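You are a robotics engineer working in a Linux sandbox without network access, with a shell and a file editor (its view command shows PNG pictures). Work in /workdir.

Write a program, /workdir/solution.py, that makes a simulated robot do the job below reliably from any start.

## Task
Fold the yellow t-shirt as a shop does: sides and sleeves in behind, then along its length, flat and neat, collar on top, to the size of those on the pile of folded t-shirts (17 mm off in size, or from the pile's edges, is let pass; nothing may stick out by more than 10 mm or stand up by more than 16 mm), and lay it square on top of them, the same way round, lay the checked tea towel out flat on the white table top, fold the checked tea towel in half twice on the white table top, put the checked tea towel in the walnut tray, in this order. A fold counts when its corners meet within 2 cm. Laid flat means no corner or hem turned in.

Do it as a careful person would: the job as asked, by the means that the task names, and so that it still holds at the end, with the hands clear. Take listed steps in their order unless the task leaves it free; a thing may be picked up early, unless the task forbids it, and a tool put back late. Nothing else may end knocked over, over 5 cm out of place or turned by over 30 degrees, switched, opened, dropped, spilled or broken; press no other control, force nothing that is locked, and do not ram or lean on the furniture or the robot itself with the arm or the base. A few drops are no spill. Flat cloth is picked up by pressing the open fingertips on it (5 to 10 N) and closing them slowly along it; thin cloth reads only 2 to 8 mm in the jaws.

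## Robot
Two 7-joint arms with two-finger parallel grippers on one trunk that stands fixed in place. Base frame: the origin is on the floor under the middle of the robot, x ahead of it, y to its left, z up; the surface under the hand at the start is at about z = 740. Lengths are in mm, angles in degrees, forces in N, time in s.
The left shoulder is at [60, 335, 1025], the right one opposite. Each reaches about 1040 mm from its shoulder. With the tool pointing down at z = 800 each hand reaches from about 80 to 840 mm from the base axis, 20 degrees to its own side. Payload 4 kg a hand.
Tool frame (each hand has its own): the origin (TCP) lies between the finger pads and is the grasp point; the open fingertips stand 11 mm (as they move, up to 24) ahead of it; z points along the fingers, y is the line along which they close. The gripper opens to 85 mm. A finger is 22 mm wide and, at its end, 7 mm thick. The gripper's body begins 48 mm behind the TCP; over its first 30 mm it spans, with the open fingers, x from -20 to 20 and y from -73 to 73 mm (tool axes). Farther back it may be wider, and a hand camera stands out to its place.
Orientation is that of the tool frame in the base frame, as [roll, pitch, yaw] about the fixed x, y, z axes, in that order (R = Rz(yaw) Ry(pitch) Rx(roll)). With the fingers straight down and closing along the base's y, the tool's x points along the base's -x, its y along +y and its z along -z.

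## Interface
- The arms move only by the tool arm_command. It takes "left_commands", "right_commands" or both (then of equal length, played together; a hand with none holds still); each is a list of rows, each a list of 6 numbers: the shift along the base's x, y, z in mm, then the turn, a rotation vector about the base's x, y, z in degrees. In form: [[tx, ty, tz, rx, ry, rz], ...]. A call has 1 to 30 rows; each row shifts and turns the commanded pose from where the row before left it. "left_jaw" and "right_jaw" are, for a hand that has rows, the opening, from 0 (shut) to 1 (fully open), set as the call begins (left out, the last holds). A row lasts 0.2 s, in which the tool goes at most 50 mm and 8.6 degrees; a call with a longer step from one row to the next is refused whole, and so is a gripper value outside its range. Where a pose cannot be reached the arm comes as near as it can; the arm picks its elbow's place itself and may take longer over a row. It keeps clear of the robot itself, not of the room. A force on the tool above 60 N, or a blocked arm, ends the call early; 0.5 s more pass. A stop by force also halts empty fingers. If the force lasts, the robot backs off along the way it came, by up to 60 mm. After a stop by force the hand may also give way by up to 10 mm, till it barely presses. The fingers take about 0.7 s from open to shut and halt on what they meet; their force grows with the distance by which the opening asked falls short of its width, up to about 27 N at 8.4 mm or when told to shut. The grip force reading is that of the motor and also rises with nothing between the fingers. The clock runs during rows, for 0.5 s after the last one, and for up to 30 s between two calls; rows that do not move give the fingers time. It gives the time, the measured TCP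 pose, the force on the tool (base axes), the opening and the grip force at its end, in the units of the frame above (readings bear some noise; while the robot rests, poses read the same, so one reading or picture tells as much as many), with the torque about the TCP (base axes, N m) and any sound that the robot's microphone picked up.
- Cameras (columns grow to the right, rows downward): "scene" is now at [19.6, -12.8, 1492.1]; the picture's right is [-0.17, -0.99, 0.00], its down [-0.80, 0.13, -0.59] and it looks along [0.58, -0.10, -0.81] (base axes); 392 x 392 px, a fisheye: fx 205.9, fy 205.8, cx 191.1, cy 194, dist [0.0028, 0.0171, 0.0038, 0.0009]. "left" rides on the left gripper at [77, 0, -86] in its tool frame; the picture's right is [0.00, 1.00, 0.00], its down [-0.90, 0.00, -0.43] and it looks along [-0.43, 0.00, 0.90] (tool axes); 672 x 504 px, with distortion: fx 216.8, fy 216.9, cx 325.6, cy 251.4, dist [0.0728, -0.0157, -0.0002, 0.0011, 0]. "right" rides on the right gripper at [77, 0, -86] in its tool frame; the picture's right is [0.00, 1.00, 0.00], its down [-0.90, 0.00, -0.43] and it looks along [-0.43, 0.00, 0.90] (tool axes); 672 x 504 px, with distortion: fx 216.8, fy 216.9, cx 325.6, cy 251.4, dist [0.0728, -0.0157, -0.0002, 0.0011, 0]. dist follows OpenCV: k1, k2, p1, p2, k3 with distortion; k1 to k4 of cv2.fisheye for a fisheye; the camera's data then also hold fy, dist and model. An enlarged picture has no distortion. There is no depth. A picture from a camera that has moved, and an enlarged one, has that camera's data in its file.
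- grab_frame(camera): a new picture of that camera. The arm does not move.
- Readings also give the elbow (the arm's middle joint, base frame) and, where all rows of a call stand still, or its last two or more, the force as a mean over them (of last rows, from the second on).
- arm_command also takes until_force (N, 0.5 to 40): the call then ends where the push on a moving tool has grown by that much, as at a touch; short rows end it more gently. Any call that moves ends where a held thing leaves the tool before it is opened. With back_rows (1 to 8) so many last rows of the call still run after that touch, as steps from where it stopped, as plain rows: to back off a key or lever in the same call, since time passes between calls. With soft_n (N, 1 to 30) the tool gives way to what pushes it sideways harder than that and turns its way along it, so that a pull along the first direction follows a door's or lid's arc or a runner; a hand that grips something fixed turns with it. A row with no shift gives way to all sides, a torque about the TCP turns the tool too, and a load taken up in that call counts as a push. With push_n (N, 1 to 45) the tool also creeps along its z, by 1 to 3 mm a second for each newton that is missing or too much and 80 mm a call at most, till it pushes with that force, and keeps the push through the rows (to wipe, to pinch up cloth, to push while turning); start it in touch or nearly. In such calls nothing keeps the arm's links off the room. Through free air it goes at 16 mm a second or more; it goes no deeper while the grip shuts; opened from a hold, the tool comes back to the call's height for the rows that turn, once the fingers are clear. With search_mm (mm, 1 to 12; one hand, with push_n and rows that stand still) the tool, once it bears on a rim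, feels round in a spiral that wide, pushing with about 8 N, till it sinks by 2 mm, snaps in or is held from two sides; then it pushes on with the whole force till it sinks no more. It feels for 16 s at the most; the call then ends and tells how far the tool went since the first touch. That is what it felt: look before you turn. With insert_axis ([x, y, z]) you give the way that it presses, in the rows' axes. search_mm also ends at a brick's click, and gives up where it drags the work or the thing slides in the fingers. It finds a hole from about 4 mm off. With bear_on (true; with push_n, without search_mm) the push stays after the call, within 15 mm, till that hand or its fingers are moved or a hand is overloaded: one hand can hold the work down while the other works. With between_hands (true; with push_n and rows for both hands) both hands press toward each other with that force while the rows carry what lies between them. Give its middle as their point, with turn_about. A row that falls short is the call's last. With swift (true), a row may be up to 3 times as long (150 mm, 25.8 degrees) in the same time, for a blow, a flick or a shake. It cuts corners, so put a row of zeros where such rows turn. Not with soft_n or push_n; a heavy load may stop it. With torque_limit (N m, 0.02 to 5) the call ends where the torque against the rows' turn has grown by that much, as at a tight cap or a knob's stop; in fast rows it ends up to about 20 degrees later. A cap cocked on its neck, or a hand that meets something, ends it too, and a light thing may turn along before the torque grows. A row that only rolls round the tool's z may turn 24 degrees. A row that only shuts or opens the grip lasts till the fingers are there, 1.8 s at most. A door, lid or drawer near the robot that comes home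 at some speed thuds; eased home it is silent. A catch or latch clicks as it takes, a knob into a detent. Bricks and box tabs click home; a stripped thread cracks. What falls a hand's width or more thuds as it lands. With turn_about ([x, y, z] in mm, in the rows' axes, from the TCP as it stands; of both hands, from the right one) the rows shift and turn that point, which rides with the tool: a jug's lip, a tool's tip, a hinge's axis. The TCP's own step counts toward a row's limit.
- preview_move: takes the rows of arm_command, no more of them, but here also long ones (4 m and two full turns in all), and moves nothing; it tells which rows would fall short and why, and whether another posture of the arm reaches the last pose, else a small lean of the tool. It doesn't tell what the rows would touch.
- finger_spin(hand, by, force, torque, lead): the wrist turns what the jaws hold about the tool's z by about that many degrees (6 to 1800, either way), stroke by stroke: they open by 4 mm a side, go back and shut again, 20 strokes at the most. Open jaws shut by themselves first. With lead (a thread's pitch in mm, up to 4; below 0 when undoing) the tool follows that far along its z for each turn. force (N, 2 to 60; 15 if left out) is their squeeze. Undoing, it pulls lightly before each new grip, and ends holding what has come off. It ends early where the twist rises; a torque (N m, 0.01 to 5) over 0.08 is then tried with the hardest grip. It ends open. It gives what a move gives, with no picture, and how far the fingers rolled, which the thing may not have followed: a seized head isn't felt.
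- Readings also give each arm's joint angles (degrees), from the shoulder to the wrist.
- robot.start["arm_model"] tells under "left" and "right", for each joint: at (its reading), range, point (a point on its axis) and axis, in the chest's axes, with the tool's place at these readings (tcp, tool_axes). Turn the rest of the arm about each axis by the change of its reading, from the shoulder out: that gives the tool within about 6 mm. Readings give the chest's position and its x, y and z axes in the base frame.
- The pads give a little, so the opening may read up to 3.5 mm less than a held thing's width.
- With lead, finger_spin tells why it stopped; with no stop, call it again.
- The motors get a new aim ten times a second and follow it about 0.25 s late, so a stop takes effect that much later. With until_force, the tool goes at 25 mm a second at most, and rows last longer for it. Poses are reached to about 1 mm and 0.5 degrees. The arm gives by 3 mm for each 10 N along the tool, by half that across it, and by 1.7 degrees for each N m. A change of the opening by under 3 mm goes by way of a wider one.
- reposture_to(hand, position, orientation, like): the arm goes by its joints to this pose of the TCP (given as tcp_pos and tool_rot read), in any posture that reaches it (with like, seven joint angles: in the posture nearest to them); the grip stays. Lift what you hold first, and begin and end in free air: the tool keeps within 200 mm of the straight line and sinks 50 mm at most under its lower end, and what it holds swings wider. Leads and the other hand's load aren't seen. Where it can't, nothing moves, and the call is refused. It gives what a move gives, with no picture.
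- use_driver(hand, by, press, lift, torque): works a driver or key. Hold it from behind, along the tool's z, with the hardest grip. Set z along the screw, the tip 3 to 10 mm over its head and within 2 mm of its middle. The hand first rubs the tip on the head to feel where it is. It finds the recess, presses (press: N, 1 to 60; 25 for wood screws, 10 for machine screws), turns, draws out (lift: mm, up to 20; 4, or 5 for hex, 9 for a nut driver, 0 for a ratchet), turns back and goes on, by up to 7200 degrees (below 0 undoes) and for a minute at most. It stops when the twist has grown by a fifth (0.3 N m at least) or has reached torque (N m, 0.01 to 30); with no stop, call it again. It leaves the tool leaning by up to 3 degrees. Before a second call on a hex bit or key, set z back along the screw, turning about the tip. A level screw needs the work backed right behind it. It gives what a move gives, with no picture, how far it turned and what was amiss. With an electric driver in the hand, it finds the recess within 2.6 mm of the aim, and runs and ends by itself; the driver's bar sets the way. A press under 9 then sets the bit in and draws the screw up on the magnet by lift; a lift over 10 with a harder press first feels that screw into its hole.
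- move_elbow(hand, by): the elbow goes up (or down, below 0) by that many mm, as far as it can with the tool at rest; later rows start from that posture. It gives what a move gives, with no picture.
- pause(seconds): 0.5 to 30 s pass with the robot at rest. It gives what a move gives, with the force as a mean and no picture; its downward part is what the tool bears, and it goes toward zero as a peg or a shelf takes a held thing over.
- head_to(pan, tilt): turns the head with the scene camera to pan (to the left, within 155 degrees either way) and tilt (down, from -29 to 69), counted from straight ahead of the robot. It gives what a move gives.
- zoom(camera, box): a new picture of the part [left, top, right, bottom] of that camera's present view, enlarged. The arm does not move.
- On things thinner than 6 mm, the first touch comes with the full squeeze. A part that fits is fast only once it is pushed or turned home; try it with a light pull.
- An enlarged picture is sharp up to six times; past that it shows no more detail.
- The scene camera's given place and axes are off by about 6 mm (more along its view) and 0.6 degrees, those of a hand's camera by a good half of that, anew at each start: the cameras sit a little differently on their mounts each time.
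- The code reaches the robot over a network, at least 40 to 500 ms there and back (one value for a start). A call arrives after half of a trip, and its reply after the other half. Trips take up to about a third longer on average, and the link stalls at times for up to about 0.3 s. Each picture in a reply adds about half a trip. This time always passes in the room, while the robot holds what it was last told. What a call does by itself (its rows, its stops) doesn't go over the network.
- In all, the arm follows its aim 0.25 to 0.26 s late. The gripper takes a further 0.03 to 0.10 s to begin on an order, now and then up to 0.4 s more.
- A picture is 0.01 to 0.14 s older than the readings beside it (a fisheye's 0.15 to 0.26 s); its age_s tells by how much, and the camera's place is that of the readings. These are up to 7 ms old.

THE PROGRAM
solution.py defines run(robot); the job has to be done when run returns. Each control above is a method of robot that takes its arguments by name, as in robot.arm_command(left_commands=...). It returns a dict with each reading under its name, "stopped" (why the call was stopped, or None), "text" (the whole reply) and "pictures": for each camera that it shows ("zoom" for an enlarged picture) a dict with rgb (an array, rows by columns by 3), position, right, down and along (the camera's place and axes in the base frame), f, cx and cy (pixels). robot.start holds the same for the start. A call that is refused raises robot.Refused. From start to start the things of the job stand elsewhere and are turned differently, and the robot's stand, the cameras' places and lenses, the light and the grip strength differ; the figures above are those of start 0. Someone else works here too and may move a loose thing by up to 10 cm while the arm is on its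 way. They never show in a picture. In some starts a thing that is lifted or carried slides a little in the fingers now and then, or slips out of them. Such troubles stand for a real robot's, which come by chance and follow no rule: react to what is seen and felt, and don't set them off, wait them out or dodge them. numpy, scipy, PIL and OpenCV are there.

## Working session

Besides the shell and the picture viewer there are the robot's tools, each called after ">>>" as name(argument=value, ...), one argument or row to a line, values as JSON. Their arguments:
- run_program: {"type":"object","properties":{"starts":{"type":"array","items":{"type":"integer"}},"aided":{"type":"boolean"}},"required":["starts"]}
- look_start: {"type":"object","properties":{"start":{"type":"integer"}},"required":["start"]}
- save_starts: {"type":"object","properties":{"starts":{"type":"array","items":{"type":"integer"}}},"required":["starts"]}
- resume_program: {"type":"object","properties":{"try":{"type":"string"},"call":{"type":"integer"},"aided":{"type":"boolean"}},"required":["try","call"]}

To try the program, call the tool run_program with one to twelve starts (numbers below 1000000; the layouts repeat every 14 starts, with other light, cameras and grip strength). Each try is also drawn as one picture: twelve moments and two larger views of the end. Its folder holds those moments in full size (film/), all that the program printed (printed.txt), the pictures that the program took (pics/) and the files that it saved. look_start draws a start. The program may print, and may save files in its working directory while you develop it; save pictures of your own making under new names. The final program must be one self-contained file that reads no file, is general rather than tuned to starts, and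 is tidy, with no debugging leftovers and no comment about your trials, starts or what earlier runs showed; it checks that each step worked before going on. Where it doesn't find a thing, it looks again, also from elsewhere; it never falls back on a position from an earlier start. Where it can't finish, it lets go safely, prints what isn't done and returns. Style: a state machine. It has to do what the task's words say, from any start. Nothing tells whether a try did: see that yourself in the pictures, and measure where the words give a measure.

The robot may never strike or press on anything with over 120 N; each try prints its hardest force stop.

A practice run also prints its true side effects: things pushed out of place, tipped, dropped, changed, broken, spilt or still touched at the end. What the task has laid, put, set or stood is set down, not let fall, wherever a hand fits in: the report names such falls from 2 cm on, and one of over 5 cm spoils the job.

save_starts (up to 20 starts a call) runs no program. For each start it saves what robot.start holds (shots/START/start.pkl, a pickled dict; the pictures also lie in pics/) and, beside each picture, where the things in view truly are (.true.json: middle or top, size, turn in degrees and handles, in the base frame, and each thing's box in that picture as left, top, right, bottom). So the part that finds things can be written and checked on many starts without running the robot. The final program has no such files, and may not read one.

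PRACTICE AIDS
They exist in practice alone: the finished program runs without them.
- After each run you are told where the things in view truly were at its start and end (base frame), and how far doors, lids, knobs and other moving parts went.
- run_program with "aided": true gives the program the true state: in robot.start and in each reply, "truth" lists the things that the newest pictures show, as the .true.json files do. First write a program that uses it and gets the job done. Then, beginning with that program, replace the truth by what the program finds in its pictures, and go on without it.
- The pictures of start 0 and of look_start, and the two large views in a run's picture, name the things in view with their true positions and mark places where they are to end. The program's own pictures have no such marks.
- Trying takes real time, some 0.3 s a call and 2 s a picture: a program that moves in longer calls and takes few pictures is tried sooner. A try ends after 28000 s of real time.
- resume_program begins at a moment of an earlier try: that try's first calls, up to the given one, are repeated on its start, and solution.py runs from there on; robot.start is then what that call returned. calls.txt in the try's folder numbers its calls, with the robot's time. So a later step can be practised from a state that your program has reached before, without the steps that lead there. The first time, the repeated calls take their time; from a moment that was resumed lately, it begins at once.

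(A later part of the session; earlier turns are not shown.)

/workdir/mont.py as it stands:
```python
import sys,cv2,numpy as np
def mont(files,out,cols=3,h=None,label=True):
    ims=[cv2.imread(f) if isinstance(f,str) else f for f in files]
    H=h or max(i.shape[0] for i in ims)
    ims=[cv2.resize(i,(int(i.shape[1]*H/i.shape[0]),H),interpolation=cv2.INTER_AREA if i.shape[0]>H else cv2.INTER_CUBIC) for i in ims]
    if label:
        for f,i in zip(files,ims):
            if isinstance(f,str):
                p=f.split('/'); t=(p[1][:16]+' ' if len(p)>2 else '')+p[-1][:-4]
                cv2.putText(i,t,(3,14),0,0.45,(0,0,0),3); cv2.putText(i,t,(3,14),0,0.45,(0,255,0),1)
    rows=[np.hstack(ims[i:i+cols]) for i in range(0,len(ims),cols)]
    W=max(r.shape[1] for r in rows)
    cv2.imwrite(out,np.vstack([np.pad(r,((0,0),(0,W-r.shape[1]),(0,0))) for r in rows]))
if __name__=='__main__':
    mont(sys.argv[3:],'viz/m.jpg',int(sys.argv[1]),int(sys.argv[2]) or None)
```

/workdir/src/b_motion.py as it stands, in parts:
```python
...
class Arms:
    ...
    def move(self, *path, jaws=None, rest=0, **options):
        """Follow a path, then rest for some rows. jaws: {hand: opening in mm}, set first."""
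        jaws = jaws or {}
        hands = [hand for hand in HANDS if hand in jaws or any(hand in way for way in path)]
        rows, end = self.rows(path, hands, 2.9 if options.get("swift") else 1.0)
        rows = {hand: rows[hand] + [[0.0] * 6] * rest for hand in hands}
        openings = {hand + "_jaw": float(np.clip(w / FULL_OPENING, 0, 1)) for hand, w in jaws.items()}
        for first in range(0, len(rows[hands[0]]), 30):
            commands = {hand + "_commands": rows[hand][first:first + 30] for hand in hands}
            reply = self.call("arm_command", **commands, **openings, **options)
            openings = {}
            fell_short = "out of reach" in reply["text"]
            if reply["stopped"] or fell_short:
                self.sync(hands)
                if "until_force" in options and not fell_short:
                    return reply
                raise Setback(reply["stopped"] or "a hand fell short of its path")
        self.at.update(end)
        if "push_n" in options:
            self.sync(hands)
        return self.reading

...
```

>>> run_program(
  starts=[1,3,12,15,17,26,7,11,21,25,29,31],
  aided=true,
)

```text
start 1: the program ran to its end; ended at 119 s after 52 calls; force stops 0; side effects: none; picture: runs/004_start1/film.png
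truly, at the start (base frame, mm): yellow t-shirt middle [789.0, 308.0, 773.0], its own corners (two of the hem, then the upper outer ends) [[760.0, 218.0, 742.0], [692.0, 381.0, 745.0], [766.0, 373.0, 741.0], [798.0, 288.0, 741.0]], the middle of its top edge [788.0, 375.0, 742.0], 18% lying open; checked tea towel middle [507.0, 318.0, 759.0], its own corners [[465.0, 317.0, 741.0], [415.0, 255.0, 761.0], [617.0, 293.0, 741.0], [547.0, 455.0, 741.0]], 21% lying open; white table top top [699.0, -40.0, 740.0], turned 90.0 degrees; linen tray top [789.0, -297.0, 746.0], turned -3.0 degrees; long brass spacer middle [569.0, 658.0, 773.0], turned -90.0 degrees; nylon collar middle [424.0, 635.0, 745.0], turned -90.0 degrees; long brass spacer middle [569.0, 708.0, 773.0], turned -90.0 degrees; domed nut middle [359.0, 645.0, 751.0], turned -90.0 degrees; pin block middle [569.0, 710.0, 752.0], turned -90.0 degrees; iron bridge middle [489.0, 710.0, 748.0], turned -90.0 degrees; burr spindle middle [569.0, 760.0, 820.0], turned -90.0 degrees; grind wheel middle [424.0, 710.0, 746.0], turned -90.0 degrees
truly, at the end (base frame, mm): yellow t-shirt middle [559.0, -91.0, 750.0], its own corners (two of the hem, then the upper outer ends) [[456.0, -162.0, 751.0], [416.0, 97.0, 742.0], [703.0, 59.0, 751.0], [683.0, -191.0, 776.0]], the middle of its top edge [703.0, -173.0, 742.0], 55% lying open; checked tea towel middle [507.0, 318.0, 759.0], its own corners [[465.0, 317.0, 741.0], [415.0, 255.0, 761.0], [617.0, 293.0, 741.0], [547.0, 455.0, 741.0]], 21% lying open; white table top top [699.0, -40.0, 740.0], turned 90.0 degrees; linen tray top [789.0, -297.0, 746.0], turned -3.0 degrees; folded blue t-shirt middle [478.0, -412.0, 771.0], turned 4.0 degrees; folded green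 t-shirt middle [483.0, -399.0, 750.0], turned 1.0 degrees
~^^^^^^^^^^^^^^^^^^^^^^^^^^^^^^^^^^^^^
  File "solution.py", line 263, in move
    raise Setback(reply["stopped"] or "a hand fell short of its path")
<run_path>.Setback: a hand fell short of its path

start 3: the program ran to its end; ended at 108 s after 54 calls; force stops 0; side effects: none; picture: runs/004_start3/film.png
truly, at the start (base frame, mm): yellow t-shirt middle [796.0, 297.0, 773.0], its own corners (two of the hem, then the upper outer ends) [[748.0, 216.0, 742.0], [717.0, 390.0, 745.0], [787.0, 366.0, 741.0], [800.0, 276.0, 741.0]], the middle of its top edge [810.0, 363.0, 742.0], 18% lying open; checked tea towel middle [495.0, 273.0, 762.0], its own corners [[461.0, 291.0, 741.0], [395.0, 241.0, 761.0], [588.0, 250.0, 741.0], [592.0, 361.0, 741.0]], 19% lying open; white table top top [699.0, -90.0, 740.0], turned 90.0 degrees; linen tray top [769.0, -449.0, 746.0], turned -178.0 degrees; folded blue t-shirt middle [492.0, -458.0, 771.0], turned 4.0 degrees; folded green t-shirt middle [497.0, -444.0, 750.0], turned 1.0 degrees; nylon collar middle [424.0, 585.0, 745.0], turned -90.0 degrees; domed nut middle [359.0, 595.0, 751.0], turned -90.0 degrees; long brass spacer middle [569.0, 608.0, 773.0], turned -90.0 degrees
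truly, at the end (base frame, mm): yellow t-shirt middle [545.0, -103.0, 748.0], its own corners (two of the hem, then the upper outer ends) [[484.0, -207.0, 746.0], [433.0, 43.0, 745.0], [631.0, 65.0, 741.0], [674.0, -227.0, 769.0]], the middle of its top edge [721.0, -112.0, 743.0], 66% lying open; checked tea towel middle [495.0, 273.0, 762.0], its own corners [[461.0, 291.0, 741.0], [395.0, 241.0, 761.0], [588.0, 250.0, 741.0], [592.0, 361.0, 741.0]], 19% lying open; white table top top [699.0, -90.0, 740.0], turned 90.0 degrees; linen tray top [769.0, -449.0, 746.0], turned -178.0 degrees; folded blue t-shirt middle [492.0, -458.0, 771.0], turned 4.0 degrees; folded green t-shirt middle [497.0, -444.0, 750.0], turned 1.0 degrees
~^^^^^^^^^^^^^^^^^^^^^^^^^^^^^^^^^^^^^
  File "solution.py", line 263, in move
    raise Setback(reply["stopped"] or "a hand fell short of its path")
<run_path>.Setback: a hand fell short of its path

start 12: the program ran to its end; ended at 106 s after 52 calls; force stops 0; side effects: none; picture: runs/004_start12/film.png
truly, at the start (base frame, mm): yellow t-shirt middle [780.0, 293.0, 773.0], its own corners (two of the hem, then the upper outer ends) [[734.0, 210.0, 742.0], [698.0, 383.0, 745.0], [769.0, 360.0, 741.0], [785.0, 272.0, 741.0]], the middle of its top edge [792.0, 359.0, 742.0], 19% lying open; checked tea towel middle [496.0, 272.0, 759.0], its own corners [[451.0, 271.0, 741.0], [400.0, 203.0, 761.0], [622.0, 287.0, 741.0], [526.0, 396.0, 741.0]], 22% lying open; white table top top [699.0, -90.0, 740.0], turned 90.0 degrees; linen tray top [755.0, -424.0, 746.0], turned -100.0 degrees; long brass spacer middle [569.0, 608.0, 773.0], turned -90.0 degrees; nylon collar middle [424.0, 585.0, 745.0],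 turned -90.0 degrees; domed nut middle [359.0, 595.0, 751.0], turned -90.0 degrees
truly, at the end (base frame, mm): yellow t-shirt middle [554.0, -119.0, 749.0], its own corners (two of the hem, then the upper outer ends) [[435.0, -220.0, 743.0], [488.0, -3.0, 750.0], [622.0, 61.0, 741.0], [600.0, -229.0, 741.0]], the middle of its top edge [733.0, -129.0, 742.0], 61% lying open; checked tea towel middle [496.0, 272.0, 759.0], its own corners [[451.0, 271.0, 741.0], [400.0, 203.0, 761.0], [622.0, 287.0, 741.0], [526.0, 396.0, 741.0]], 22% lying open; white table top top [699.0, -90.0, 740.0], turned 90.0 degrees; linen tray top [755.0, -424.0, 746.0], turned -100.0 degrees; folded blue t-shirt middle [488.0, -487.0, 771.0], turned 3.0 degrees; folded green t-shirt middle [493.0, -474.0, 750.0], turned 1.0 degrees
~^^^^^^^^^^^^^^^^^^^^^^^^^^^^^^^^^^^^^
  File "solution.py", line 263, in move
    raise Setback(reply["stopped"] or "a hand fell short of its path")
<run_path>.Setback: a hand fell short of its path

start 15: the program ran to its end; ended at 87 s after 43 calls; force stops 0; side effects: child tee is still touched; picture: runs/004_start15/film.png
truly, at the start (base frame, mm): yellow t-shirt middle [789.0, 308.0, 773.0], its own corners (two of the hem, then the upper outer ends) [[760.0, 218.0, 742.0], [692.0, 381.0, 745.0], [766.0, 373.0, 741.0], [798.0, 288.0, 741.0]], the middle of its top edge [788.0, 375.0, 742.0], 18% lying open; checked tea towel middle [507.0, 318.0, 759.0], its own corners [[465.0, 317.0, 741.0], [415.0, 255.0, 761.0], [617.0, 293.0, 741.0], [547.0, 455.0, 741.0]], 21% lying open; white table top top [699.0, -40.0, 740.0], turned 90.0 degrees; linen tray top [789.0, -297.0, 746.0], turned -3.0 degrees; long brass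 spacer middle [569.0, 658.0, 773.0], turned -90.0 degrees; nylon collar middle [424.0, 635.0, 745.0], turned -90.0 degrees; domed nut middle [359.0, 645.0, 751.0], turned -90.0 degrees; long brass spacer middle [569.0, 708.0, 773.0], turned -90.0 degrees; iron bridge middle [489.0, 710.0, 748.0], turned -90.0 degrees; grind wheel middle [424.0, 710.0, 746.0], turned -90.0 degrees; burr spindle middle [569.0, 760.0, 820.0], turned -90.0 degrees; pin block middle [569.0, 710.0, 752.0], turned -90.0 degrees; thumb nut middle [359.0, 710.0, 746.0], turned -90.0 degrees
truly, at the end (base frame, mm): yellow t-shirt middle [854.0, -44.0, 1069.0], its own corners (two of the hem, then the upper outer ends) [[843.0, -185.0, 1143.0], [840.0, 101.0, 1166.0], [835.0, 149.0, 951.0], [872.0, -204.0, 947.0]], the middle of its top edge [852.0, -50.0, 889.0], 15% lying open; checked tea towel middle [507.0, 318.0, 759.0], its own corners [[465.0, 317.0, 741.0], [415.0, 255.0, 761.0], [617.0, 293.0, 741.0], [547.0, 455.0, 741.0]], 21% lying open; white table top top [699.0, -40.0, 740.0], turned 90.0 degrees; linen tray top [789.0, -297.0, 746.0], turned -3.0 degrees
                                           ~~~~~~~~~~~~^^^^^^^
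  File "solution.py", line 363, in check_hold
    raise Setback(f"the {hand} hand is empty")
<run_path>.Setback: the right hand is empty

start 17: the program ran to its end; ended at 110 s after 55 calls; force stops 0; side effects: none; picture: runs/004_start17/film.png
truly, at the start (base frame, mm): yellow t-shirt middle [796.0, 297.0, 773.0], its own corners (two of the hem, then the upper outer ends) [[748.0, 215.0, 742.0], [717.0, 389.0, 745.0], [788.0, 365.0, 741.0], [800.0, 276.0, 741.0]], the middle of its top edge [810.0, 363.0, 742.0], 18% lying open; checked tea towel middle [495.0, 273.0, 762.0], its own corners [[462.0, 291.0, 741.0], [395.0, 240.0, 761.0], [588.0, 250.0, 741.0], [592.0, 361.0, 741.0]], 19% lying open; white table top top [699.0, -90.0, 740.0], turned 90.0 degrees; linen tray top [769.0, -449.0, 746.0], turned -178.0 degrees; nylon collar middle [424.0, 585.0, 745.0], turned -90.0 degrees; domed nut middle [359.0, 595.0, 751.0], turned -90.0 degrees; long brass spacer middle [569.0, 608.0, 773.0], turned -90.0 degrees
truly, at the end (base frame, mm): yellow t-shirt middle [553.0, -126.0, 748.0], its own corners (two of the hem, then the upper outer ends) [[464.0, -168.0, 742.0], [413.0, 32.0, 742.0], [613.0, 42.0, 741.0], [667.0, -323.0, 745.0]], the middle of its top edge [736.0, -130.0, 742.0], 67% lying open; checked tea towel middle [495.0, 273.0, 762.0], its own corners [[462.0, 291.0, 741.0], [395.0, 240.0, 761.0], [588.0, 250.0, 741.0], [592.0, 361.0, 741.0]], 19% lying open; white table top top [699.0, -90.0, 740.0], turned 90.0 degrees; linen tray top [769.0, -449.0, 746.0], turned -178.0 degrees; folded blue t-shirt middle [492.0, -458.0, 771.0], turned 4.0 degrees; folded green t-shirt middle [497.0, -445.0, 750.0],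 turned 1.0 degrees
~^^^^^^^^^^^^^^^^^^^^^^^^^^^^^^^^^^^^^
  File "solution.py", line 263, in move
    raise Setback(reply["stopped"] or "a hand fell short of its path")
<run_path>.Setback: a hand fell short of its path

start 26: the program ran to its end; ended at 105 s after 53 calls; force stops 0; side effects: none; picture: runs/004_start26/film.png
truly, at the start (base frame, mm): yellow t-shirt middle [780.0, 292.0, 773.0], its own corners (two of the hem, then the upper outer ends) [[734.0, 209.0, 742.0], [698.0, 382.0, 745.0], [769.0, 360.0, 741.0], [785.0, 271.0, 741.0]], the middle of its top edge [792.0, 359.0, 742.0], 19% lying open; checked tea towel middle [497.0, 272.0, 759.0], its own corners [[451.0, 271.0, 741.0], [400.0, 203.0, 761.0], [622.0, 287.0, 741.0], [527.0, 396.0, 741.0]], 22% lying open; white table top top [699.0, -90.0, 740.0], turned 90.0 degrees; linen tray top [755.0, -424.0, 746.0], turned -100.0 degrees; long brass spacer middle [569.0, 608.0, 773.0], turned -90.0 degrees; nylon collar middle [424.0, 585.0, 745.0], turned -90.0 degrees; long brass spacer middle [569.0, 658.0, 773.0], turned -90.0 degrees; domed nut middle [359.0, 595.0, 751.0], turned -90.0 degrees; iron bridge middle [489.0, 660.0, 748.0], turned -90.0 degrees; pin block middle [569.0, 660.0, 752.0], turned -90.0 degrees; burr spindle middle [569.0, 710.0, 820.0], turned -90.0 degrees; grind wheel middle [424.0, 660.0, 746.0], turned -90.0 degrees; folded blue t-shirt middle [488.0, -487.0, 771.0], turned 3.0 degrees
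truly, at the end (base frame, mm): yellow t-shirt middle [584.0, -109.0, 746.0], its own corners (two of the hem, then the upper outer ends) [[463.0, -256.0, 742.0], [463.0, 34.0, 744.0], [703.0, 94.0, 753.0], [715.0, -240.0, 758.0]], the middle of its top edge [770.0, -102.0, 742.0], 75% lying open; checked tea towel middle [497.0, 272.0, 759.0], its own corners [[451.0, 271.0, 741.0], [400.0, 203.0, 761.0], [622.0, 287.0, 741.0], [527.0, 396.0, 741.0]], 22% lying open; white table top top [699.0, -90.0, 740.0], turned 90.0 degrees; linen tray top [755.0, -424.0, 746.0], turned -100.0 degrees; folded blue t-shirt middle [488.0, -487.0, 771.0], turned 3.0 degrees; folded green t-shirt middle [493.0, -475.0, 750.0], turned 1.0 degrees
~^^^^^^^^^^^^^^^^^^^^^^^^^^^^^^^^^^^^^
  File "solution.py", line 263, in move
    raise Setback(reply["stopped"] or "a hand fell short of its path")
<run_path>.Setback: a hand fell short of its path

start 7: the program ran to its end; ended at 66 s after 32 calls; force stops 0; side effects: checked towel is still touched; picture: runs/004_start7/film.png
truly, at the start (base frame, mm): yellow t-shirt middle [778.0, 440.0, 773.0], its own corners (two of the hem, then the upper outer ends) [[727.0, 360.0, 742.0], [703.0, 535.0, 745.0], [773.0, 508.0, 741.0], [782.0, 419.0, 741.0]], the middle of its top edge [795.0, 505.0, 742.0], 19% lying open; checked tea towel middle [536.0, 351.0, 763.0], its own corners [[489.0, 358.0, 741.0], [454.0, 304.0, 774.0], [639.0, 329.0, 741.0], [611.0, 456.0, 743.0]], 20% lying open; white table top top [699.0, 10.0, 740.0], turned 90.0 degrees; linen tray top [788.0, -356.0, 746.0], turned 76.0 degrees; folded blue t-shirt middle [511.0, -268.0, 771.0], turned -2.0 degrees; folded green t-shirt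 middle [522.0, -258.0, 750.0], turned -5.0 degrees
truly, at the end (base frame, mm): yellow t-shirt middle [778.0, 440.0, 773.0], its own corners (two of the hem, then the upper outer ends) [[727.0, 360.0, 742.0], [703.0, 535.0, 745.0], [773.0, 508.0, 741.0], [782.0, 419.0, 741.0]], the middle of its top edge [795.0, 505.0, 742.0], 19% lying open; checked tea towel middle [520.0, 254.0, 750.0], its own corners [[470.0, 86.0, 741.0], [475.0, 115.0, 741.0], [597.0, 335.0, 741.0], [607.0, 423.0, 740.0]], 34% lying open; white table top top [699.0, 10.0, 740.0], turned 90.0 degrees; linen tray top [788.0, -356.0, 746.0], turned 76.0 degrees; long brass spacer middle [569.0, 708.0, 773.0], turned -90.0 degrees; nylon collar middle [424.0, 685.0, 745.0], turned -90.0 degrees; long brass spacer middle [569.0, 758.0, 773.0], turned -90.0 degrees; pin block middle [569.0, 760.0, 752.0], turned -90.0 degrees; iron bridge middle [489.0, 760.0, 748.0], turned -90.0 degrees; domed nut middle [359.0, 695.0, 751.0], turned -90.0 degrees; grind wheel middle [424.0, 760.0, 746.0], turned -90.0 degrees; burr spindle middle [569.0, 810.0, 820.0], turned -90.0 degrees; folded green t-shirt middle [522.0, -258.0, 750.0], turned -5.0 degrees; folded blue t-shirt middle [511.0, -268.0, 771.0], turned -2.0 degrees; thumb nut middle [359.0, 760.0, 746.0], turned -90.0 degrees
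in pinch
    self.check_hold(poses)
    ~~~~~~~~~~~~~~~^^^^^^^
  File "solution.py", line 363, in check_hold
    raise Setback(f"the {hand} hand is empty")
<run_path>.Setback: the right hand is empty

start 11: the program ran to its end; ended at 104 s after 53 calls; force stops 0; side effects: checked towel is still touched; picture: runs/004_start11/film.png
truly, at the start (base frame, mm): yellow t-shirt middle [773.0, 509.0, 773.0], its own corners (two of the hem, then the upper outer ends) [[725.0, 428.0, 742.0], [695.0, 602.0, 745.0], [765.0, 577.0, 741.0], [777.0, 488.0, 741.0]], the middle of its top edge [787.0, 575.0, 742.0], 18% lying open; checked tea towel middle [486.0, 433.0, 760.0], its own corners [[441.0, 463.0, 741.0], [382.0, 403.0, 765.0], [561.0, 391.0, 741.0], [590.0, 528.0, 741.0]], 23% lying open; white table top top [699.0, 110.0, 740.0], turned 90.0 degrees; linen tray top [739.0, -219.0, 746.0], turned 90.0 degrees; folded blue t-shirt middle [475.0, -215.0, 771.0], turned 2.0 degrees; folded green t-shirt middle [481.0, -204.0, 750.0], turned 0.0 degrees
truly, at the end (base frame, mm): yellow t-shirt middle [773.0, 509.0, 773.0], its own corners (two of the hem, then the upper outer ends) [[725.0, 428.0, 742.0], [695.0, 602.0, 745.0], [765.0, 577.0, 741.0], [777.0, 488.0, 741.0]], the middle of its top edge [787.0, 575.0, 742.0], 18% lying open; checked tea towel middle [776.0, 194.0, 852.0], its own corners [[894.0, 237.0, 742.0], [799.0, 56.0, 741.0], [848.0, 181.0, 891.0], [759.0, 237.0, 1043.0]], 18% lying open; white table top top [699.0, 110.0, 740.0], turned 90.0 degrees; linen tray top [739.0, -219.0, 746.0], turned 90.0 degrees; walnut tray middle [739.0, -219.0, 755.0], turned 90.0 degrees
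ove
    raise Setback(reply["stopped"] or "a hand fell short of its path")
<run_path>.Setback: stopped in row 13 (right hand): the held thing left the tool; the commanded pose is now the measured one

start 21: the program ran to its end; ended at 58 s after 32 calls; force stops 0; side effects: checked towel is still touched; picture: runs/004_start21/film.png
truly, at the start (base frame, mm): yellow t-shirt middle [778.0, 440.0, 773.0], its own corners (two of the hem, then the upper outer ends) [[727.0, 360.0, 742.0], [703.0, 535.0, 745.0], [773.0, 508.0, 741.0], [782.0, 419.0, 741.0]], the middle of its top edge [795.0, 505.0, 742.0], 19% lying open; checked tea towel middle [536.0, 351.0, 763.0], its own corners [[489.0, 358.0, 741.0], [454.0, 304.0, 774.0], [639.0, 329.0, 741.0], [611.0, 456.0, 743.0]], 20% lying open; white table top top [699.0, 10.0, 740.0], turned 90.0 degrees; linen tray top [788.0, -356.0, 746.0], turned 76.0 degrees; folded blue t-shirt middle [511.0, -268.0, 771.0], turned -2.0 degrees; folded green t-shirt middle [522.0, -258.0, 750.0], turned -5.0 degrees
truly, at the end (base frame, mm): yellow t-shirt middle [778.0, 440.0, 773.0], its own corners (two of the hem, then the upper outer ends) [[727.0, 360.0, 742.0], [703.0, 535.0, 745.0], [773.0, 508.0, 741.0], [782.0, 419.0, 741.0]], the middle of its top edge [795.0, 505.0, 742.0], 19% lying open; checked tea towel middle [555.0, 258.0, 746.0], its own corners [[652.0, 82.0, 741.0], [570.0, 22.0, 742.0], [546.0, 351.0, 741.0], [538.0, 469.0, 740.0]], 46% lying open; white table top top [699.0, 10.0, 740.0], turned 90.0 degrees; linen tray top [788.0, -356.0, 746.0], turned 76.0 degrees; long brass spacer middle [569.0, 708.0, 773.0], turned -90.0 degrees; nylon collar middle [424.0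, 685.0, 745.0], turned -90.0 degrees; domed nut middle [359.0, 695.0, 751.0], turned -90.0 degrees; long brass spacer middle [569.0, 758.0, 773.0], turned -90.0 degrees; iron bridge middle [489.0, 760.0, 748.0], turned -90.0 degrees; pin block middle [569.0, 760.0, 752.0], turned -90.0 degrees; grind wheel middle [424.0, 760.0, 746.0], turned -90.0 degrees; folded green t-shirt middle [522.0, -258.0, 750.0], turned -5.0 degrees; folded blue t-shirt middle [511.0, -268.0, 771.0], turned -2.0 degrees; thumb nut middle [359.0, 760.0, 746.0], turned -90.0 degrees; burr spindle middle [569.0, 810.0, 820.0], turned -90.0 degrees; coil spring middle [424.0, 830.0, 748.0], turned -90.0 degrees
in pinch
    self.check_hold(poses)
    ~~~~~~~~~~~~~~~^^^^^^^
  File "solution.py", line 363, in check_hold
    raise Setback(f"the {hand} hand is empty")
<run_path>.Setback: the right hand is empty

start 25: the program ran to its end; ended at 39 s after 19 calls; force stops 0; side effects: checked towel is still touched; picture: runs/004_start25/film.png
truly, at the start (base frame, mm): yellow t-shirt middle [773.0, 509.0, 773.0], its own corners (two of the hem, then the upper outer ends) [[725.0, 428.0, 742.0], [695.0, 602.0, 745.0], [765.0, 577.0, 741.0], [777.0, 488.0, 741.0]], the middle of its top edge [787.0, 575.0, 742.0], 18% lying open; checked tea towel middle [486.0, 433.0, 760.0], its own corners [[441.0, 463.0, 741.0], [382.0, 403.0, 765.0], [561.0, 391.0, 741.0], [590.0, 528.0, 741.0]], 23% lying open; white table top top [699.0, 110.0, 740.0], turned 90.0 degrees; linen tray top [739.0, -219.0, 746.0], turned 90.0 degrees; folded blue t-shirt middle [475.0, -215.0, 771.0], turned 2.0 degrees; folded green t-shirt middle [481.0, -204.0, 750.0], turned 0.0 degrees
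truly, at the end (base frame, mm): yellow t-shirt middle [773.0, 509.0, 773.0], its own corners (two of the hem, then the upper outer ends) [[725.0, 428.0, 742.0], [695.0, 602.0, 745.0], [765.0, 577.0, 741.0], [777.0, 488.0, 741.0]], the middle of its top edge [787.0, 575.0, 742.0], 18% lying open; checked tea towel middle [487.0, 436.0, 760.0], its own corners [[441.0, 463.0, 741.0], [382.0, 403.0, 765.0], [562.0, 392.0, 741.0], [599.0, 518.0, 741.0]], 22% lying open; white table top top [699.0, 110.0, 740.0], turned 90.0 degrees; linen tray top [739.0, -219.0, 746.0], turned 90.0 degrees; long brass spacer middle [569.0, 808.0, 773.0], turned -90.0 degrees; nylon collar middle [424.0, 785.0, 745.0], turned -90.0 degrees; long brass spacer middle [569.0, 858.0, 773.0], turned -90.0 degrees; pin block middle [569.0, 860.0, 752.0], turned -90.0 degrees; domed nut middle [359.0, 795.0, 751.0], turned -90.0 degrees; iron bridge middle [489.0, 860.0, 748.0], turned -90.0 degrees; grind wheel middle [424.0, 860.0, 746.0], turned -90.0 degrees; folded blue t-shirt middle [475.0, -215.0, 771.0], turned 2.0 degrees; burr spindle middle [569.0, 910.0, 820.0], turned -90.0 degrees; thumb nut middle [359.0, 860.0, 746.0], turned -90.0 degrees; folded green t-shirt middle [481.0, -204.0, 750.0], turned 0.0 degrees; coil spring middle [424.0, 930.0, 748.0], turned -90.0 degrees
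 in pinch
    self.check_hold(poses)
    ~~~~~~~~~~~~~~~^^^^^^^
  File "solution.py", line 363, in check_hold
    raise Setback(f"the {hand} hand is empty")
<run_path>.Setback: the left hand is empty

start 29: the program ran to its end; ended at 96 s after 45 calls; force stops 0; side effects: none; picture: runs/004_start29/film.png
truly, at the start (base frame, mm): yellow t-shirt middle [789.0, 308.0, 773.0], its own corners (two of the hem, then the upper outer ends) [[760.0, 218.0, 742.0], [692.0, 381.0, 745.0], [766.0, 373.0, 741.0], [798.0, 289.0, 741.0]], the middle of its top edge [788.0, 376.0, 742.0], 18% lying open; checked tea towel middle [507.0, 318.0, 759.0], its own corners [[465.0, 317.0, 741.0], [415.0, 255.0, 761.0], [617.0, 293.0, 741.0], [547.0, 455.0, 741.0]], 21% lying open; white table top top [699.0, -40.0, 740.0], turned 90.0 degrees; linen tray top [789.0, -296.0, 746.0], turned -3.0 degrees; long brass spacer middle [569.0, 658.0, 773.0], turned -90.0 degrees; nylon collar middle [424.0, 635.0, 745.0], turned -90.0 degrees
truly, at the end (base frame, mm): yellow t-shirt middle [789.0, 308.0, 773.0], its own corners (two of the hem, then the upper outer ends) [[760.0, 218.0, 742.0], [692.0, 381.0, 745.0], [766.0, 373.0, 741.0], [798.0, 289.0, 741.0]], the middle of its top edge [788.0, 376.0, 742.0], 18% lying open; checked tea towel middle [444.0, -10.0, 746.0], its own corners [[417.0, -243.0, 743.0], [618.0, -132.0, 743.0], [442.0, 53.0, 747.0], [489.0, 136.0, 741.0]], 51% lying open; white table top top [699.0, -40.0, 740.0], turned 90.0 degrees; linen tray top [789.0, -296.0, 746.0], turned -3.0 degrees; folded blue t-shirt middle [478.0, -412.0, 771.0], turned 4.0 degrees; folded green t-shirt middle [484.0, -399.0, 750.0], turned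 1.0 degrees
~^^^^^^^^^^^^^^^^^^^^^^^^^^^^^^^^^^^^^
  File "solution.py", line 263, in move
    raise Setback(reply["stopped"] or "a hand fell short of its path")
<run_path>.Setback: a hand fell short of its path

start 31: the program ran to its end; ended at 80 s after 33 calls; force stops 0; side effects: checked towel is still touched; picture: runs/004_start31/film.png
truly, at the start (base frame, mm): yellow t-shirt middle [796.0, 297.0, 773.0], its own corners (two of the hem, then the upper outer ends) [[748.0, 215.0, 742.0], [717.0, 389.0, 745.0], [788.0, 365.0, 741.0], [800.0, 276.0, 741.0]], the middle of its top edge [810.0, 363.0, 742.0], 18% lying open; checked tea towel middle [495.0, 273.0, 762.0], its own corners [[462.0, 291.0, 741.0], [395.0, 240.0, 761.0], [588.0, 250.0, 741.0], [592.0, 361.0, 741.0]], 19% lying open; white table top top [699.0, -90.0, 740.0], turned 90.0 degrees; linen tray top [769.0, -449.0, 746.0], turned -178.0 degrees; nylon collar middle [424.0, 585.0, 745.0], turned -90.0 degrees
truly, at the end (base frame, mm): yellow t-shirt middle [796.0, 297.0, 773.0], its own corners (two of the hem, then the upper outer ends) [[748.0, 215.0, 742.0], [717.0, 389.0, 745.0], [788.0, 365.0, 741.0], [800.0, 276.0, 741.0]], the middle of its top edge [810.0, 363.0, 742.0], 18% lying open; checked tea towel middle [663.0, -94.0, 1007.0], its own corners [[726.0, -179.0, 967.0], [700.0, -246.0, 903.0], [622.0, -83.0, 937.0], [684.0, 135.0, 1021.0]], 24% lying open; white table top top [699.0, -90.0, 740.0], turned 90.0 degrees; linen tray top [769.0, -449.0, 746.0], turned -178.0 degrees; walnut tray middle [769.0, -449.0, 755.0], turned -178.0 degrees; folded blue t-shirt middle [492.0, -458.0, 771.0], turned 4.0 degrees; folded green t-shirt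 middle [497.0, -445.0, 750.0], turned 1.0 degrees
263, in move
    raise Setback(reply["stopped"] or "a hand fell short of its path")
<run_path>.Setback: stopped in row 12 (right hand): the arm was blocked; the commanded pose is now the measured one
```

```bash
cd /workdir; for d in runs/004_*; do echo $d $(grep real $d/log.txt | tail -1 | cut -c1-50); done; sed -n '22,200p' runs/004_start26/log.txt | sed "s/arm_command //; s/'corners.*//" | cut -c1-170 | grep -v zoom
```

```text
runs/004_start1 52 arm_command real 4.2 (690) sim 118.8 rows 23
runs/004_start11 53 arm_command real 15.2 (303) sim 103.6 rows 23
runs/004_start12 52 arm_command real 4.3 (603) sim 105.8 rows 24
runs/004_start15 43 arm_command real 37.5 (560) sim 87.4 rows 16
runs/004_start17 55 arm_command real 7.2 (617) sim 109.6 rows 24
runs/004_start21 32 arm_command real 8.7 (158) sim 58.4 rows 1 {'le
runs/004_start25 19 arm_command real 18.5 (66) sim 38.9 rows 1 {'le
runs/004_start26 53 arm_command real 3.7 (603) sim 105.2 rows 24
runs/004_start29 45 arm_command real 7.6 (294) sim 96.2 rows 23
runs/004_start3 54 arm_command real 3.5 (655) sim 107.9 rows 24
runs/004_start31 33 arm_command real 19.5 (229) sim 79.6 rows 12 s
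runs/004_start7 32 arm_command real 39.4 (198) sim 65.5 rows 1 {'l
14 real 4.6 (32) sim 26.2 rows 14  
      l [381.5, 519.4, 994.5] F[0.0, 0.3, 0.2] w0.1 g27 q[-33, 12, -3, 103, 1, 65, 30]
      r [378.2, -516.3, 991.7] F[0.4, -0.4, 0.2] w0.0 g27 q[-30, 12, 0, 104, 0, 64, 30]
16 preview_move real 0.4 (34) every row is in reach
17 real 13.1 (47) sim 30.3 rows 15 {'left_jaw': 0.53} 
      l [751.5, 190.9, 769.2] F[-0.3, 0.2, 2.0] w45.7 g0 q[10, 72, -4, 32, 4, 76, -24]
18 real 19.0 (66) sim 31.6 rows 3 {'push_n': 7.0} 
      l [751.6, 190.7, 767.4] F[-0.1, 0.1, 4.2] w45.7 g1 q[10, 72, -4, 32, 4, 76, -24]
19 real 23.8 (89) sim 32.8 rows 1 {'left_jaw': 0.0, 'push_n': 7.0} 
      l [752.6, 192.5, 769.8] F[-0.4, 2.2, 7.9] w5.9 g34 q[10, 72, -4, 32, 4, 76, -24]
20 real 38.8 (128) sim 35.0 rows 8  
      l [684.2, -139.5, 771.4] F[-0.8, 1.6, 6.0] w5.2 g34 q[36, 73, -4, 31, 4, 62, -38]
21 real 14.7 (143) sim 36.1 rows 2 {'left_jaw': 0.35} 
      l [682.8, -140.7, 771.6] F[-0.4, 0.7, 3.6] w30.5 g0 q[36, 73, -4, 31, 4, 62, -38]
22 real 21.6 (165) sim 38.1 rows 3  
      l [684.4, -138.5, 861.3] F[-0.3, -0.9, -0.1] w30.5 g0 q[36, 66, -4, 30, 4, 68, -37]
23 real 5.3 (170) sim 43.0 rows 17  
      l [376.4, 519.3, 987.6] F[0.2, -0.3, -0.1] w30.5 g0 q[-29, 12, 2, 104, 0, 64, 32]
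   T yellow {'own_corners': [[674, -133, 742], [631, 65, 746], [721, 79, 741], [747, -7, 741]], 'neck': [744, 79, 742], 'lies_open': 0.24, 'top_z': 837, 
25 preview_move real 1.3 (173) every row is in reach
26 real 11.4 (184) sim 47.2 rows 16 {'left_jaw': 0.52, 'right_jaw': 0.52} 
      l [637.1, 53.5, 765.4] F[-1.4, 0.1, 7.0] w44.9 g1 q[24, 61, -4, 59, 4, 61, -27]
      r [674.6, -127.0, 765.9] F[-1.2, 0.4, 3.3] w43.9 g0 q[16, 62, -6, 57, 6, 62, -21]
27 real 12.4 (196) sim 48.5 rows 3 {'push_n': 7.0} 
      l [636.8, 52.9, 765.1] F[-1.2, 0.2, 6.6] w44.9 g1 q[24, 61, -4, 59, 4, 60, -27]
      r [675.1, -126.8, 765.7] F[-1.4, -0.4, 5.5] w44.2 g1 q[16, 62, -6, 57, 6, 61, -21]
28 real 18.1 (214) sim 50.3 rows 1 {'left_jaw': 0.0, 'right_jaw': 0.0, 'push_n': 7.0} 
      l [638.3, 54.1, 767.8] F[-0.1, -0.3, 6.9] w2.2 g33 q[24, 61, -4, 59, 4, 60, -27]
      r [676.8, -125.9, 768.3] F[-0.3, 0.3, 7.1] w6.9 g31 q[16, 62, -5, 56, 6, 62, -21]
29 real 41.1 (256) sim 54.3 rows 12  
      l [825.8, 50.3, 1228.7] F[0.2, -1.7, -1.2] w2.2 g33 q[19, 42, -5, 30, 5, 59, -9]
      r [829.8, -208.1, 1227.6] F[0.3, 0.5, -0.3] w6.6 g29 q[8, 40, -4, 30, 2, 66, -22]
   T yellow {'own_corners': [[846, -206, 1211], [848, 44, 1209], [912, 42, 935], [876, -285, 969]], 'neck': [855, -153, 885], 'lies_open': 0.13, 'top_z': 1240, 
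31 real 15.6 (276) sim 56.0 rows 13 {'until_force': 3} stopped in row 4 (right hand): the force on the tool changed by as much as was asked; the commanded pose now lies o
      l [827.4, 60.0, 1228.7] F[-0.4, -3.1, -0.8] w2.2 g33 q[17, 42, -6, 31, 4, 59, -8]
      r [829.2, -215.7, 1229.8] F[-0.4, 3.7, -0.3] w6.6 g30 q[7, 40, -4, 30, 2, 66, -21]
SPAN 266.6238160018939
   T yellow {'own_corners': [[845, -213, 1213], [850, 54, 1208], [883, 59, 936], [872, -286, 968]], 'neck': [867, -153, 886], 'lies_open': 0.13, 'top_z': 1242, 
33 real 54.3 (332) sim 61.5 rows 22  
      l [432.8, 50.0, 770.0] F[-0.2, -1.4, 1.1] w1.9 g32 q[35, 43, -4, 102, 5, 36, -28]
      r [430.8, -212.0, 772.0] F[0.3, 1.9, 2.1] w6.6 g29 q[17, 36, -2, 118, 3, 26, -33]
   T yellow {'own_corners': [[432, -213, 748], [447, 46, 741], [747, 70, 754], [711, -276, 760]], 'neck': [809, -134, 742], 'lies_open': 0.75, 'top_z': 778, 
35 real 12.7 (349) sim 63.3 rows 2 {'left_jaw': 0.35, 'right_jaw': 0.35} 
      l [433.0, 50.4, 769.3] F[-0.0, -0.4, -0.0] w29.5 g0 q[35, 43, -4, 102, 5, 36, -28]
      r [430.8, -213.0, 771.0] F[0.1, 0.1, 0.4] w29.7 g0 q[16, 37, -2, 117, 3, 26, -33]
36 real 8.8 (358) sim 64.9 rows 4  
      l [414.9, 61.3, 862.1] F[-0.6, 0.0, 0.6] w29.5 g0 q[34, 31, -5, 102, 4, 48, -28]
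      r [415.8, -224.6, 858.4] F[-1.1, -0.3, 0.7] w29.7 g0 q[15, 24, -3, 116, 2, 40, -31]
37 real 2.8 (360) sim 68.5 rows 11  
      l [380.4, 522.6, 991.8] F[-0.6, -0.4, 1.0] w29.5 g0 q[-20, 12, 14, 104, -3, 64, 34]
      r [380.7, -522.0, 993.3] F[-0.4, 0.0, -0.4] w29.7 g0 q[-24, 12, 8, 103, -2, 65, 33]
   T yellow {'own_corners': [[429, -220, 747], [444, 29, 741], [746, 70, 754], [711, -276, 760]], 'neck': [809, -134, 742], 'lies_open': 0.75, 'top_z': 778, 
39 preview_move real 0.5 (364) every row is in reach
40 real 9.3 (373) sim 72.8 rows 16 {'left_jaw': 0.35, 'right_jaw': 0.35} 
      l [461.7, 12.1, 767.7] F[0.1, 0.0, 3.7] w29.5 g0 q[29, 48, -16, 92, 18, 42, 43]
      r [448.1, -207.0, 767.8] F[0.2, 1.0, 4.9] w30.1 g0 q[34, 40, 24, 114, -29, 32, -86]
41 real 11.4 (384) sim 74.0 rows 3 {'push_n': 7.0} 
      l [461.8, 12.1, 767.3] F[-0.2, -0.1, 5.9] w30.2 g0 q[29, 48, -16, 92, 18, 42, 43]
      r [448.0, -207.1, 767.6] F[-0.3, 0.7, 6.6] w30.1 g1 q[34, 40, 23, 114, -29, 32, -86]
42 real 74.9 (459) sim 79.7 rows 1 {'left_jaw': 0.0, 'right_jaw': 0.0, 'push_n': 7.0} 
      l [461.2, 12.1, 767.9] F[-2.0, -1.1, 5.1] w4.4 g9 q[29, 48, -16, 92, 18, 42, 43]
      r [448.9, -207.1, 768.6] F[0.8, 0.1, 6.1] w3.5 g34 q[34, 40, 24, 114, -29, 32, -86]
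43 real 51.2 (510) sim 84.0 rows 16  
      l [831.3, 50.8, 1230.0] F[-0.3, -2.3, -1.2] w3.6 g7 q[15, 44, -18, 28, 16, 59, 68]
      r [828.4, -210.6, 1230.2] F[0.1, 3.1, 0.2] w3.5 g34 q[17, 40, 30, 31, -28, 68, -93]
   T yellow {'own_corners': [[830, -246, 1160], [844, 38, 1154], [919, 79, 948], [913, -261, 929]], 'neck': [890, -99, 884], 'lies_open': 0.18, 'top_z': 1228, 
45 real 14.1 (527) sim 85.6 rows 13 {'until_force': 3} stopped in row 4 (right hand): the force on the tool changed by as much as was asked; the commanded pose now lies o
      l [833.1, 60.5, 1229.3] F[0.6, -0.8, -0.1] w2.3 g25 q[14, 43, -18, 30, 16, 58, 69]
      r [829.9, -216.5, 1231.0] F[0.4, 0.5, -0.2] w3.5 g34 q[16, 40, 30, 31, -28, 68, -92]
SPAN 267.8853248004461
   T yellow {'own_corners': [[831, -252, 1159], [822, 27, 1160], [887, 79, 939], [894, -264, 924]], 'neck': [843, -104, 878], 'lies_open': 0.13, 'top_z': 1223, 
47 real 37.6 (567) sim 91.1 rows 22  
      l [431.7, 50.4, 770.0] F[0.7, -0.6, 3.4] w1.8 g34 q[28, 43, -14, 102, 17, 36, 41]
      r [432.8, -209.6, 773.0] F[1.8, -0.1, 6.8] w3.0 g33 q[35, 38, 24, 118, -29, 30, -83]
   T yellow {'own_corners': [[463, -256, 742], [461, 35, 742], [704, 94, 753], [716, -240, 757]], 'neck': [771, -101, 742], 'lies_open': 0.75, 'top_z': 774, 
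49 real 20.5 (591) sim 94.7 rows 2 {'left_jaw': 0.35, 'right_jaw': 0.35} 
      l [431.6, 51.9, 768.0] F[0.0, -0.2, 0.3] w29.7 g0 q[27, 44, -14, 102, 17, 37, 42]
      r [432.4, -209.0, 775.4] F[0.0, 0.1, 0.2] w30.5 g0 q[35, 37, 24, 118, -29, 30, -83]
50 real 4.2 (595) sim 96.1 rows 4  
      l [415.8, 60.7, 863.1] F[0.8, 0.7, -0.1] w29.7 g0 q[24, 33, -18, 101, 13, 48, 44]
      r [414.5, -219.4, 862.0] F[0.4, -0.5, 0.0] w30.5 g0 q[42, 25, 33, 117, -20, 42, -90]
51 real 2.5 (597) sim 99.4 rows 13  
      l [381.7, 520.4, 991.1] F[0.3, -0.1, 0.6] w29.7 g0 q[-21, 12, 12, 103, -3, 65, 34]
      r [381.0, -522.3, 996.1] F[0.5, -0.5, 0.6] w30.5 g0 q[-26, 12, 6, 103, -2, 65, 33]
   T yellow {'own_corners': [[463, -256, 742], [463, 34, 744], [703, 94, 753], [715, -240, 758]], 'neck': [770, -102, 742], 'lies_open': 0.75, 'top_z': 775, 
53 real 3.7 (603) sim 105.2 rows 24  
      l [542.4, -22.8, 1083.4] F[0.8, -0.2, 0.5] w29.7 g0 q[56, 56, 92, 38, -69, 117, -175]
     !! left hand out of reach, approached as far as the arm can: row 20 (row 20: joint 6, 7 at its end (1 is at the shoulder); short by 4.0 mm and 1.0 degrees)
Traceback (most recent call last):
  File "solution.py", line 436, in run
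    try: exp(robot)
         ~~~^^^^^^^
  File "solution.py", line 505, in exp
    look(SH); detail()
              ~~~~~~^^
  File "solution.py", line 483, in detail
    A.move({'left': pose([560, y0], 330, 180)})
    ~~~~~~^^^^^^^^^^^^^^^^^^^^^^^^^^^^^^^^^^^^^
  File "solution.py", line 263, in move
    raise Setback(reply["stopped"] or "a hand fell short of its path")
<run_path>.Setback: a hand fell short of its path
```

```bash
cd /workdir; python3 - <<'EOF'
from mont import mont
import glob,numpy as np
fs=[]
for s in (1,3,12,15,17,26):
    f=sorted(glob.glob(f'runs/004_start{s}/c*.png'))[9:]
    f=[f[i] if i<len(f) else np.zeros((392,392,3),np.uint8) for i in (0,2,4,6 if s!=15 else 5,8)]
    fs+=f
mont(fs[:15],'viz/m.jpg',5,392)
mont(fs[15:],'viz/m2.jpg',5,392)
EOF
```

```text
(no output)
```

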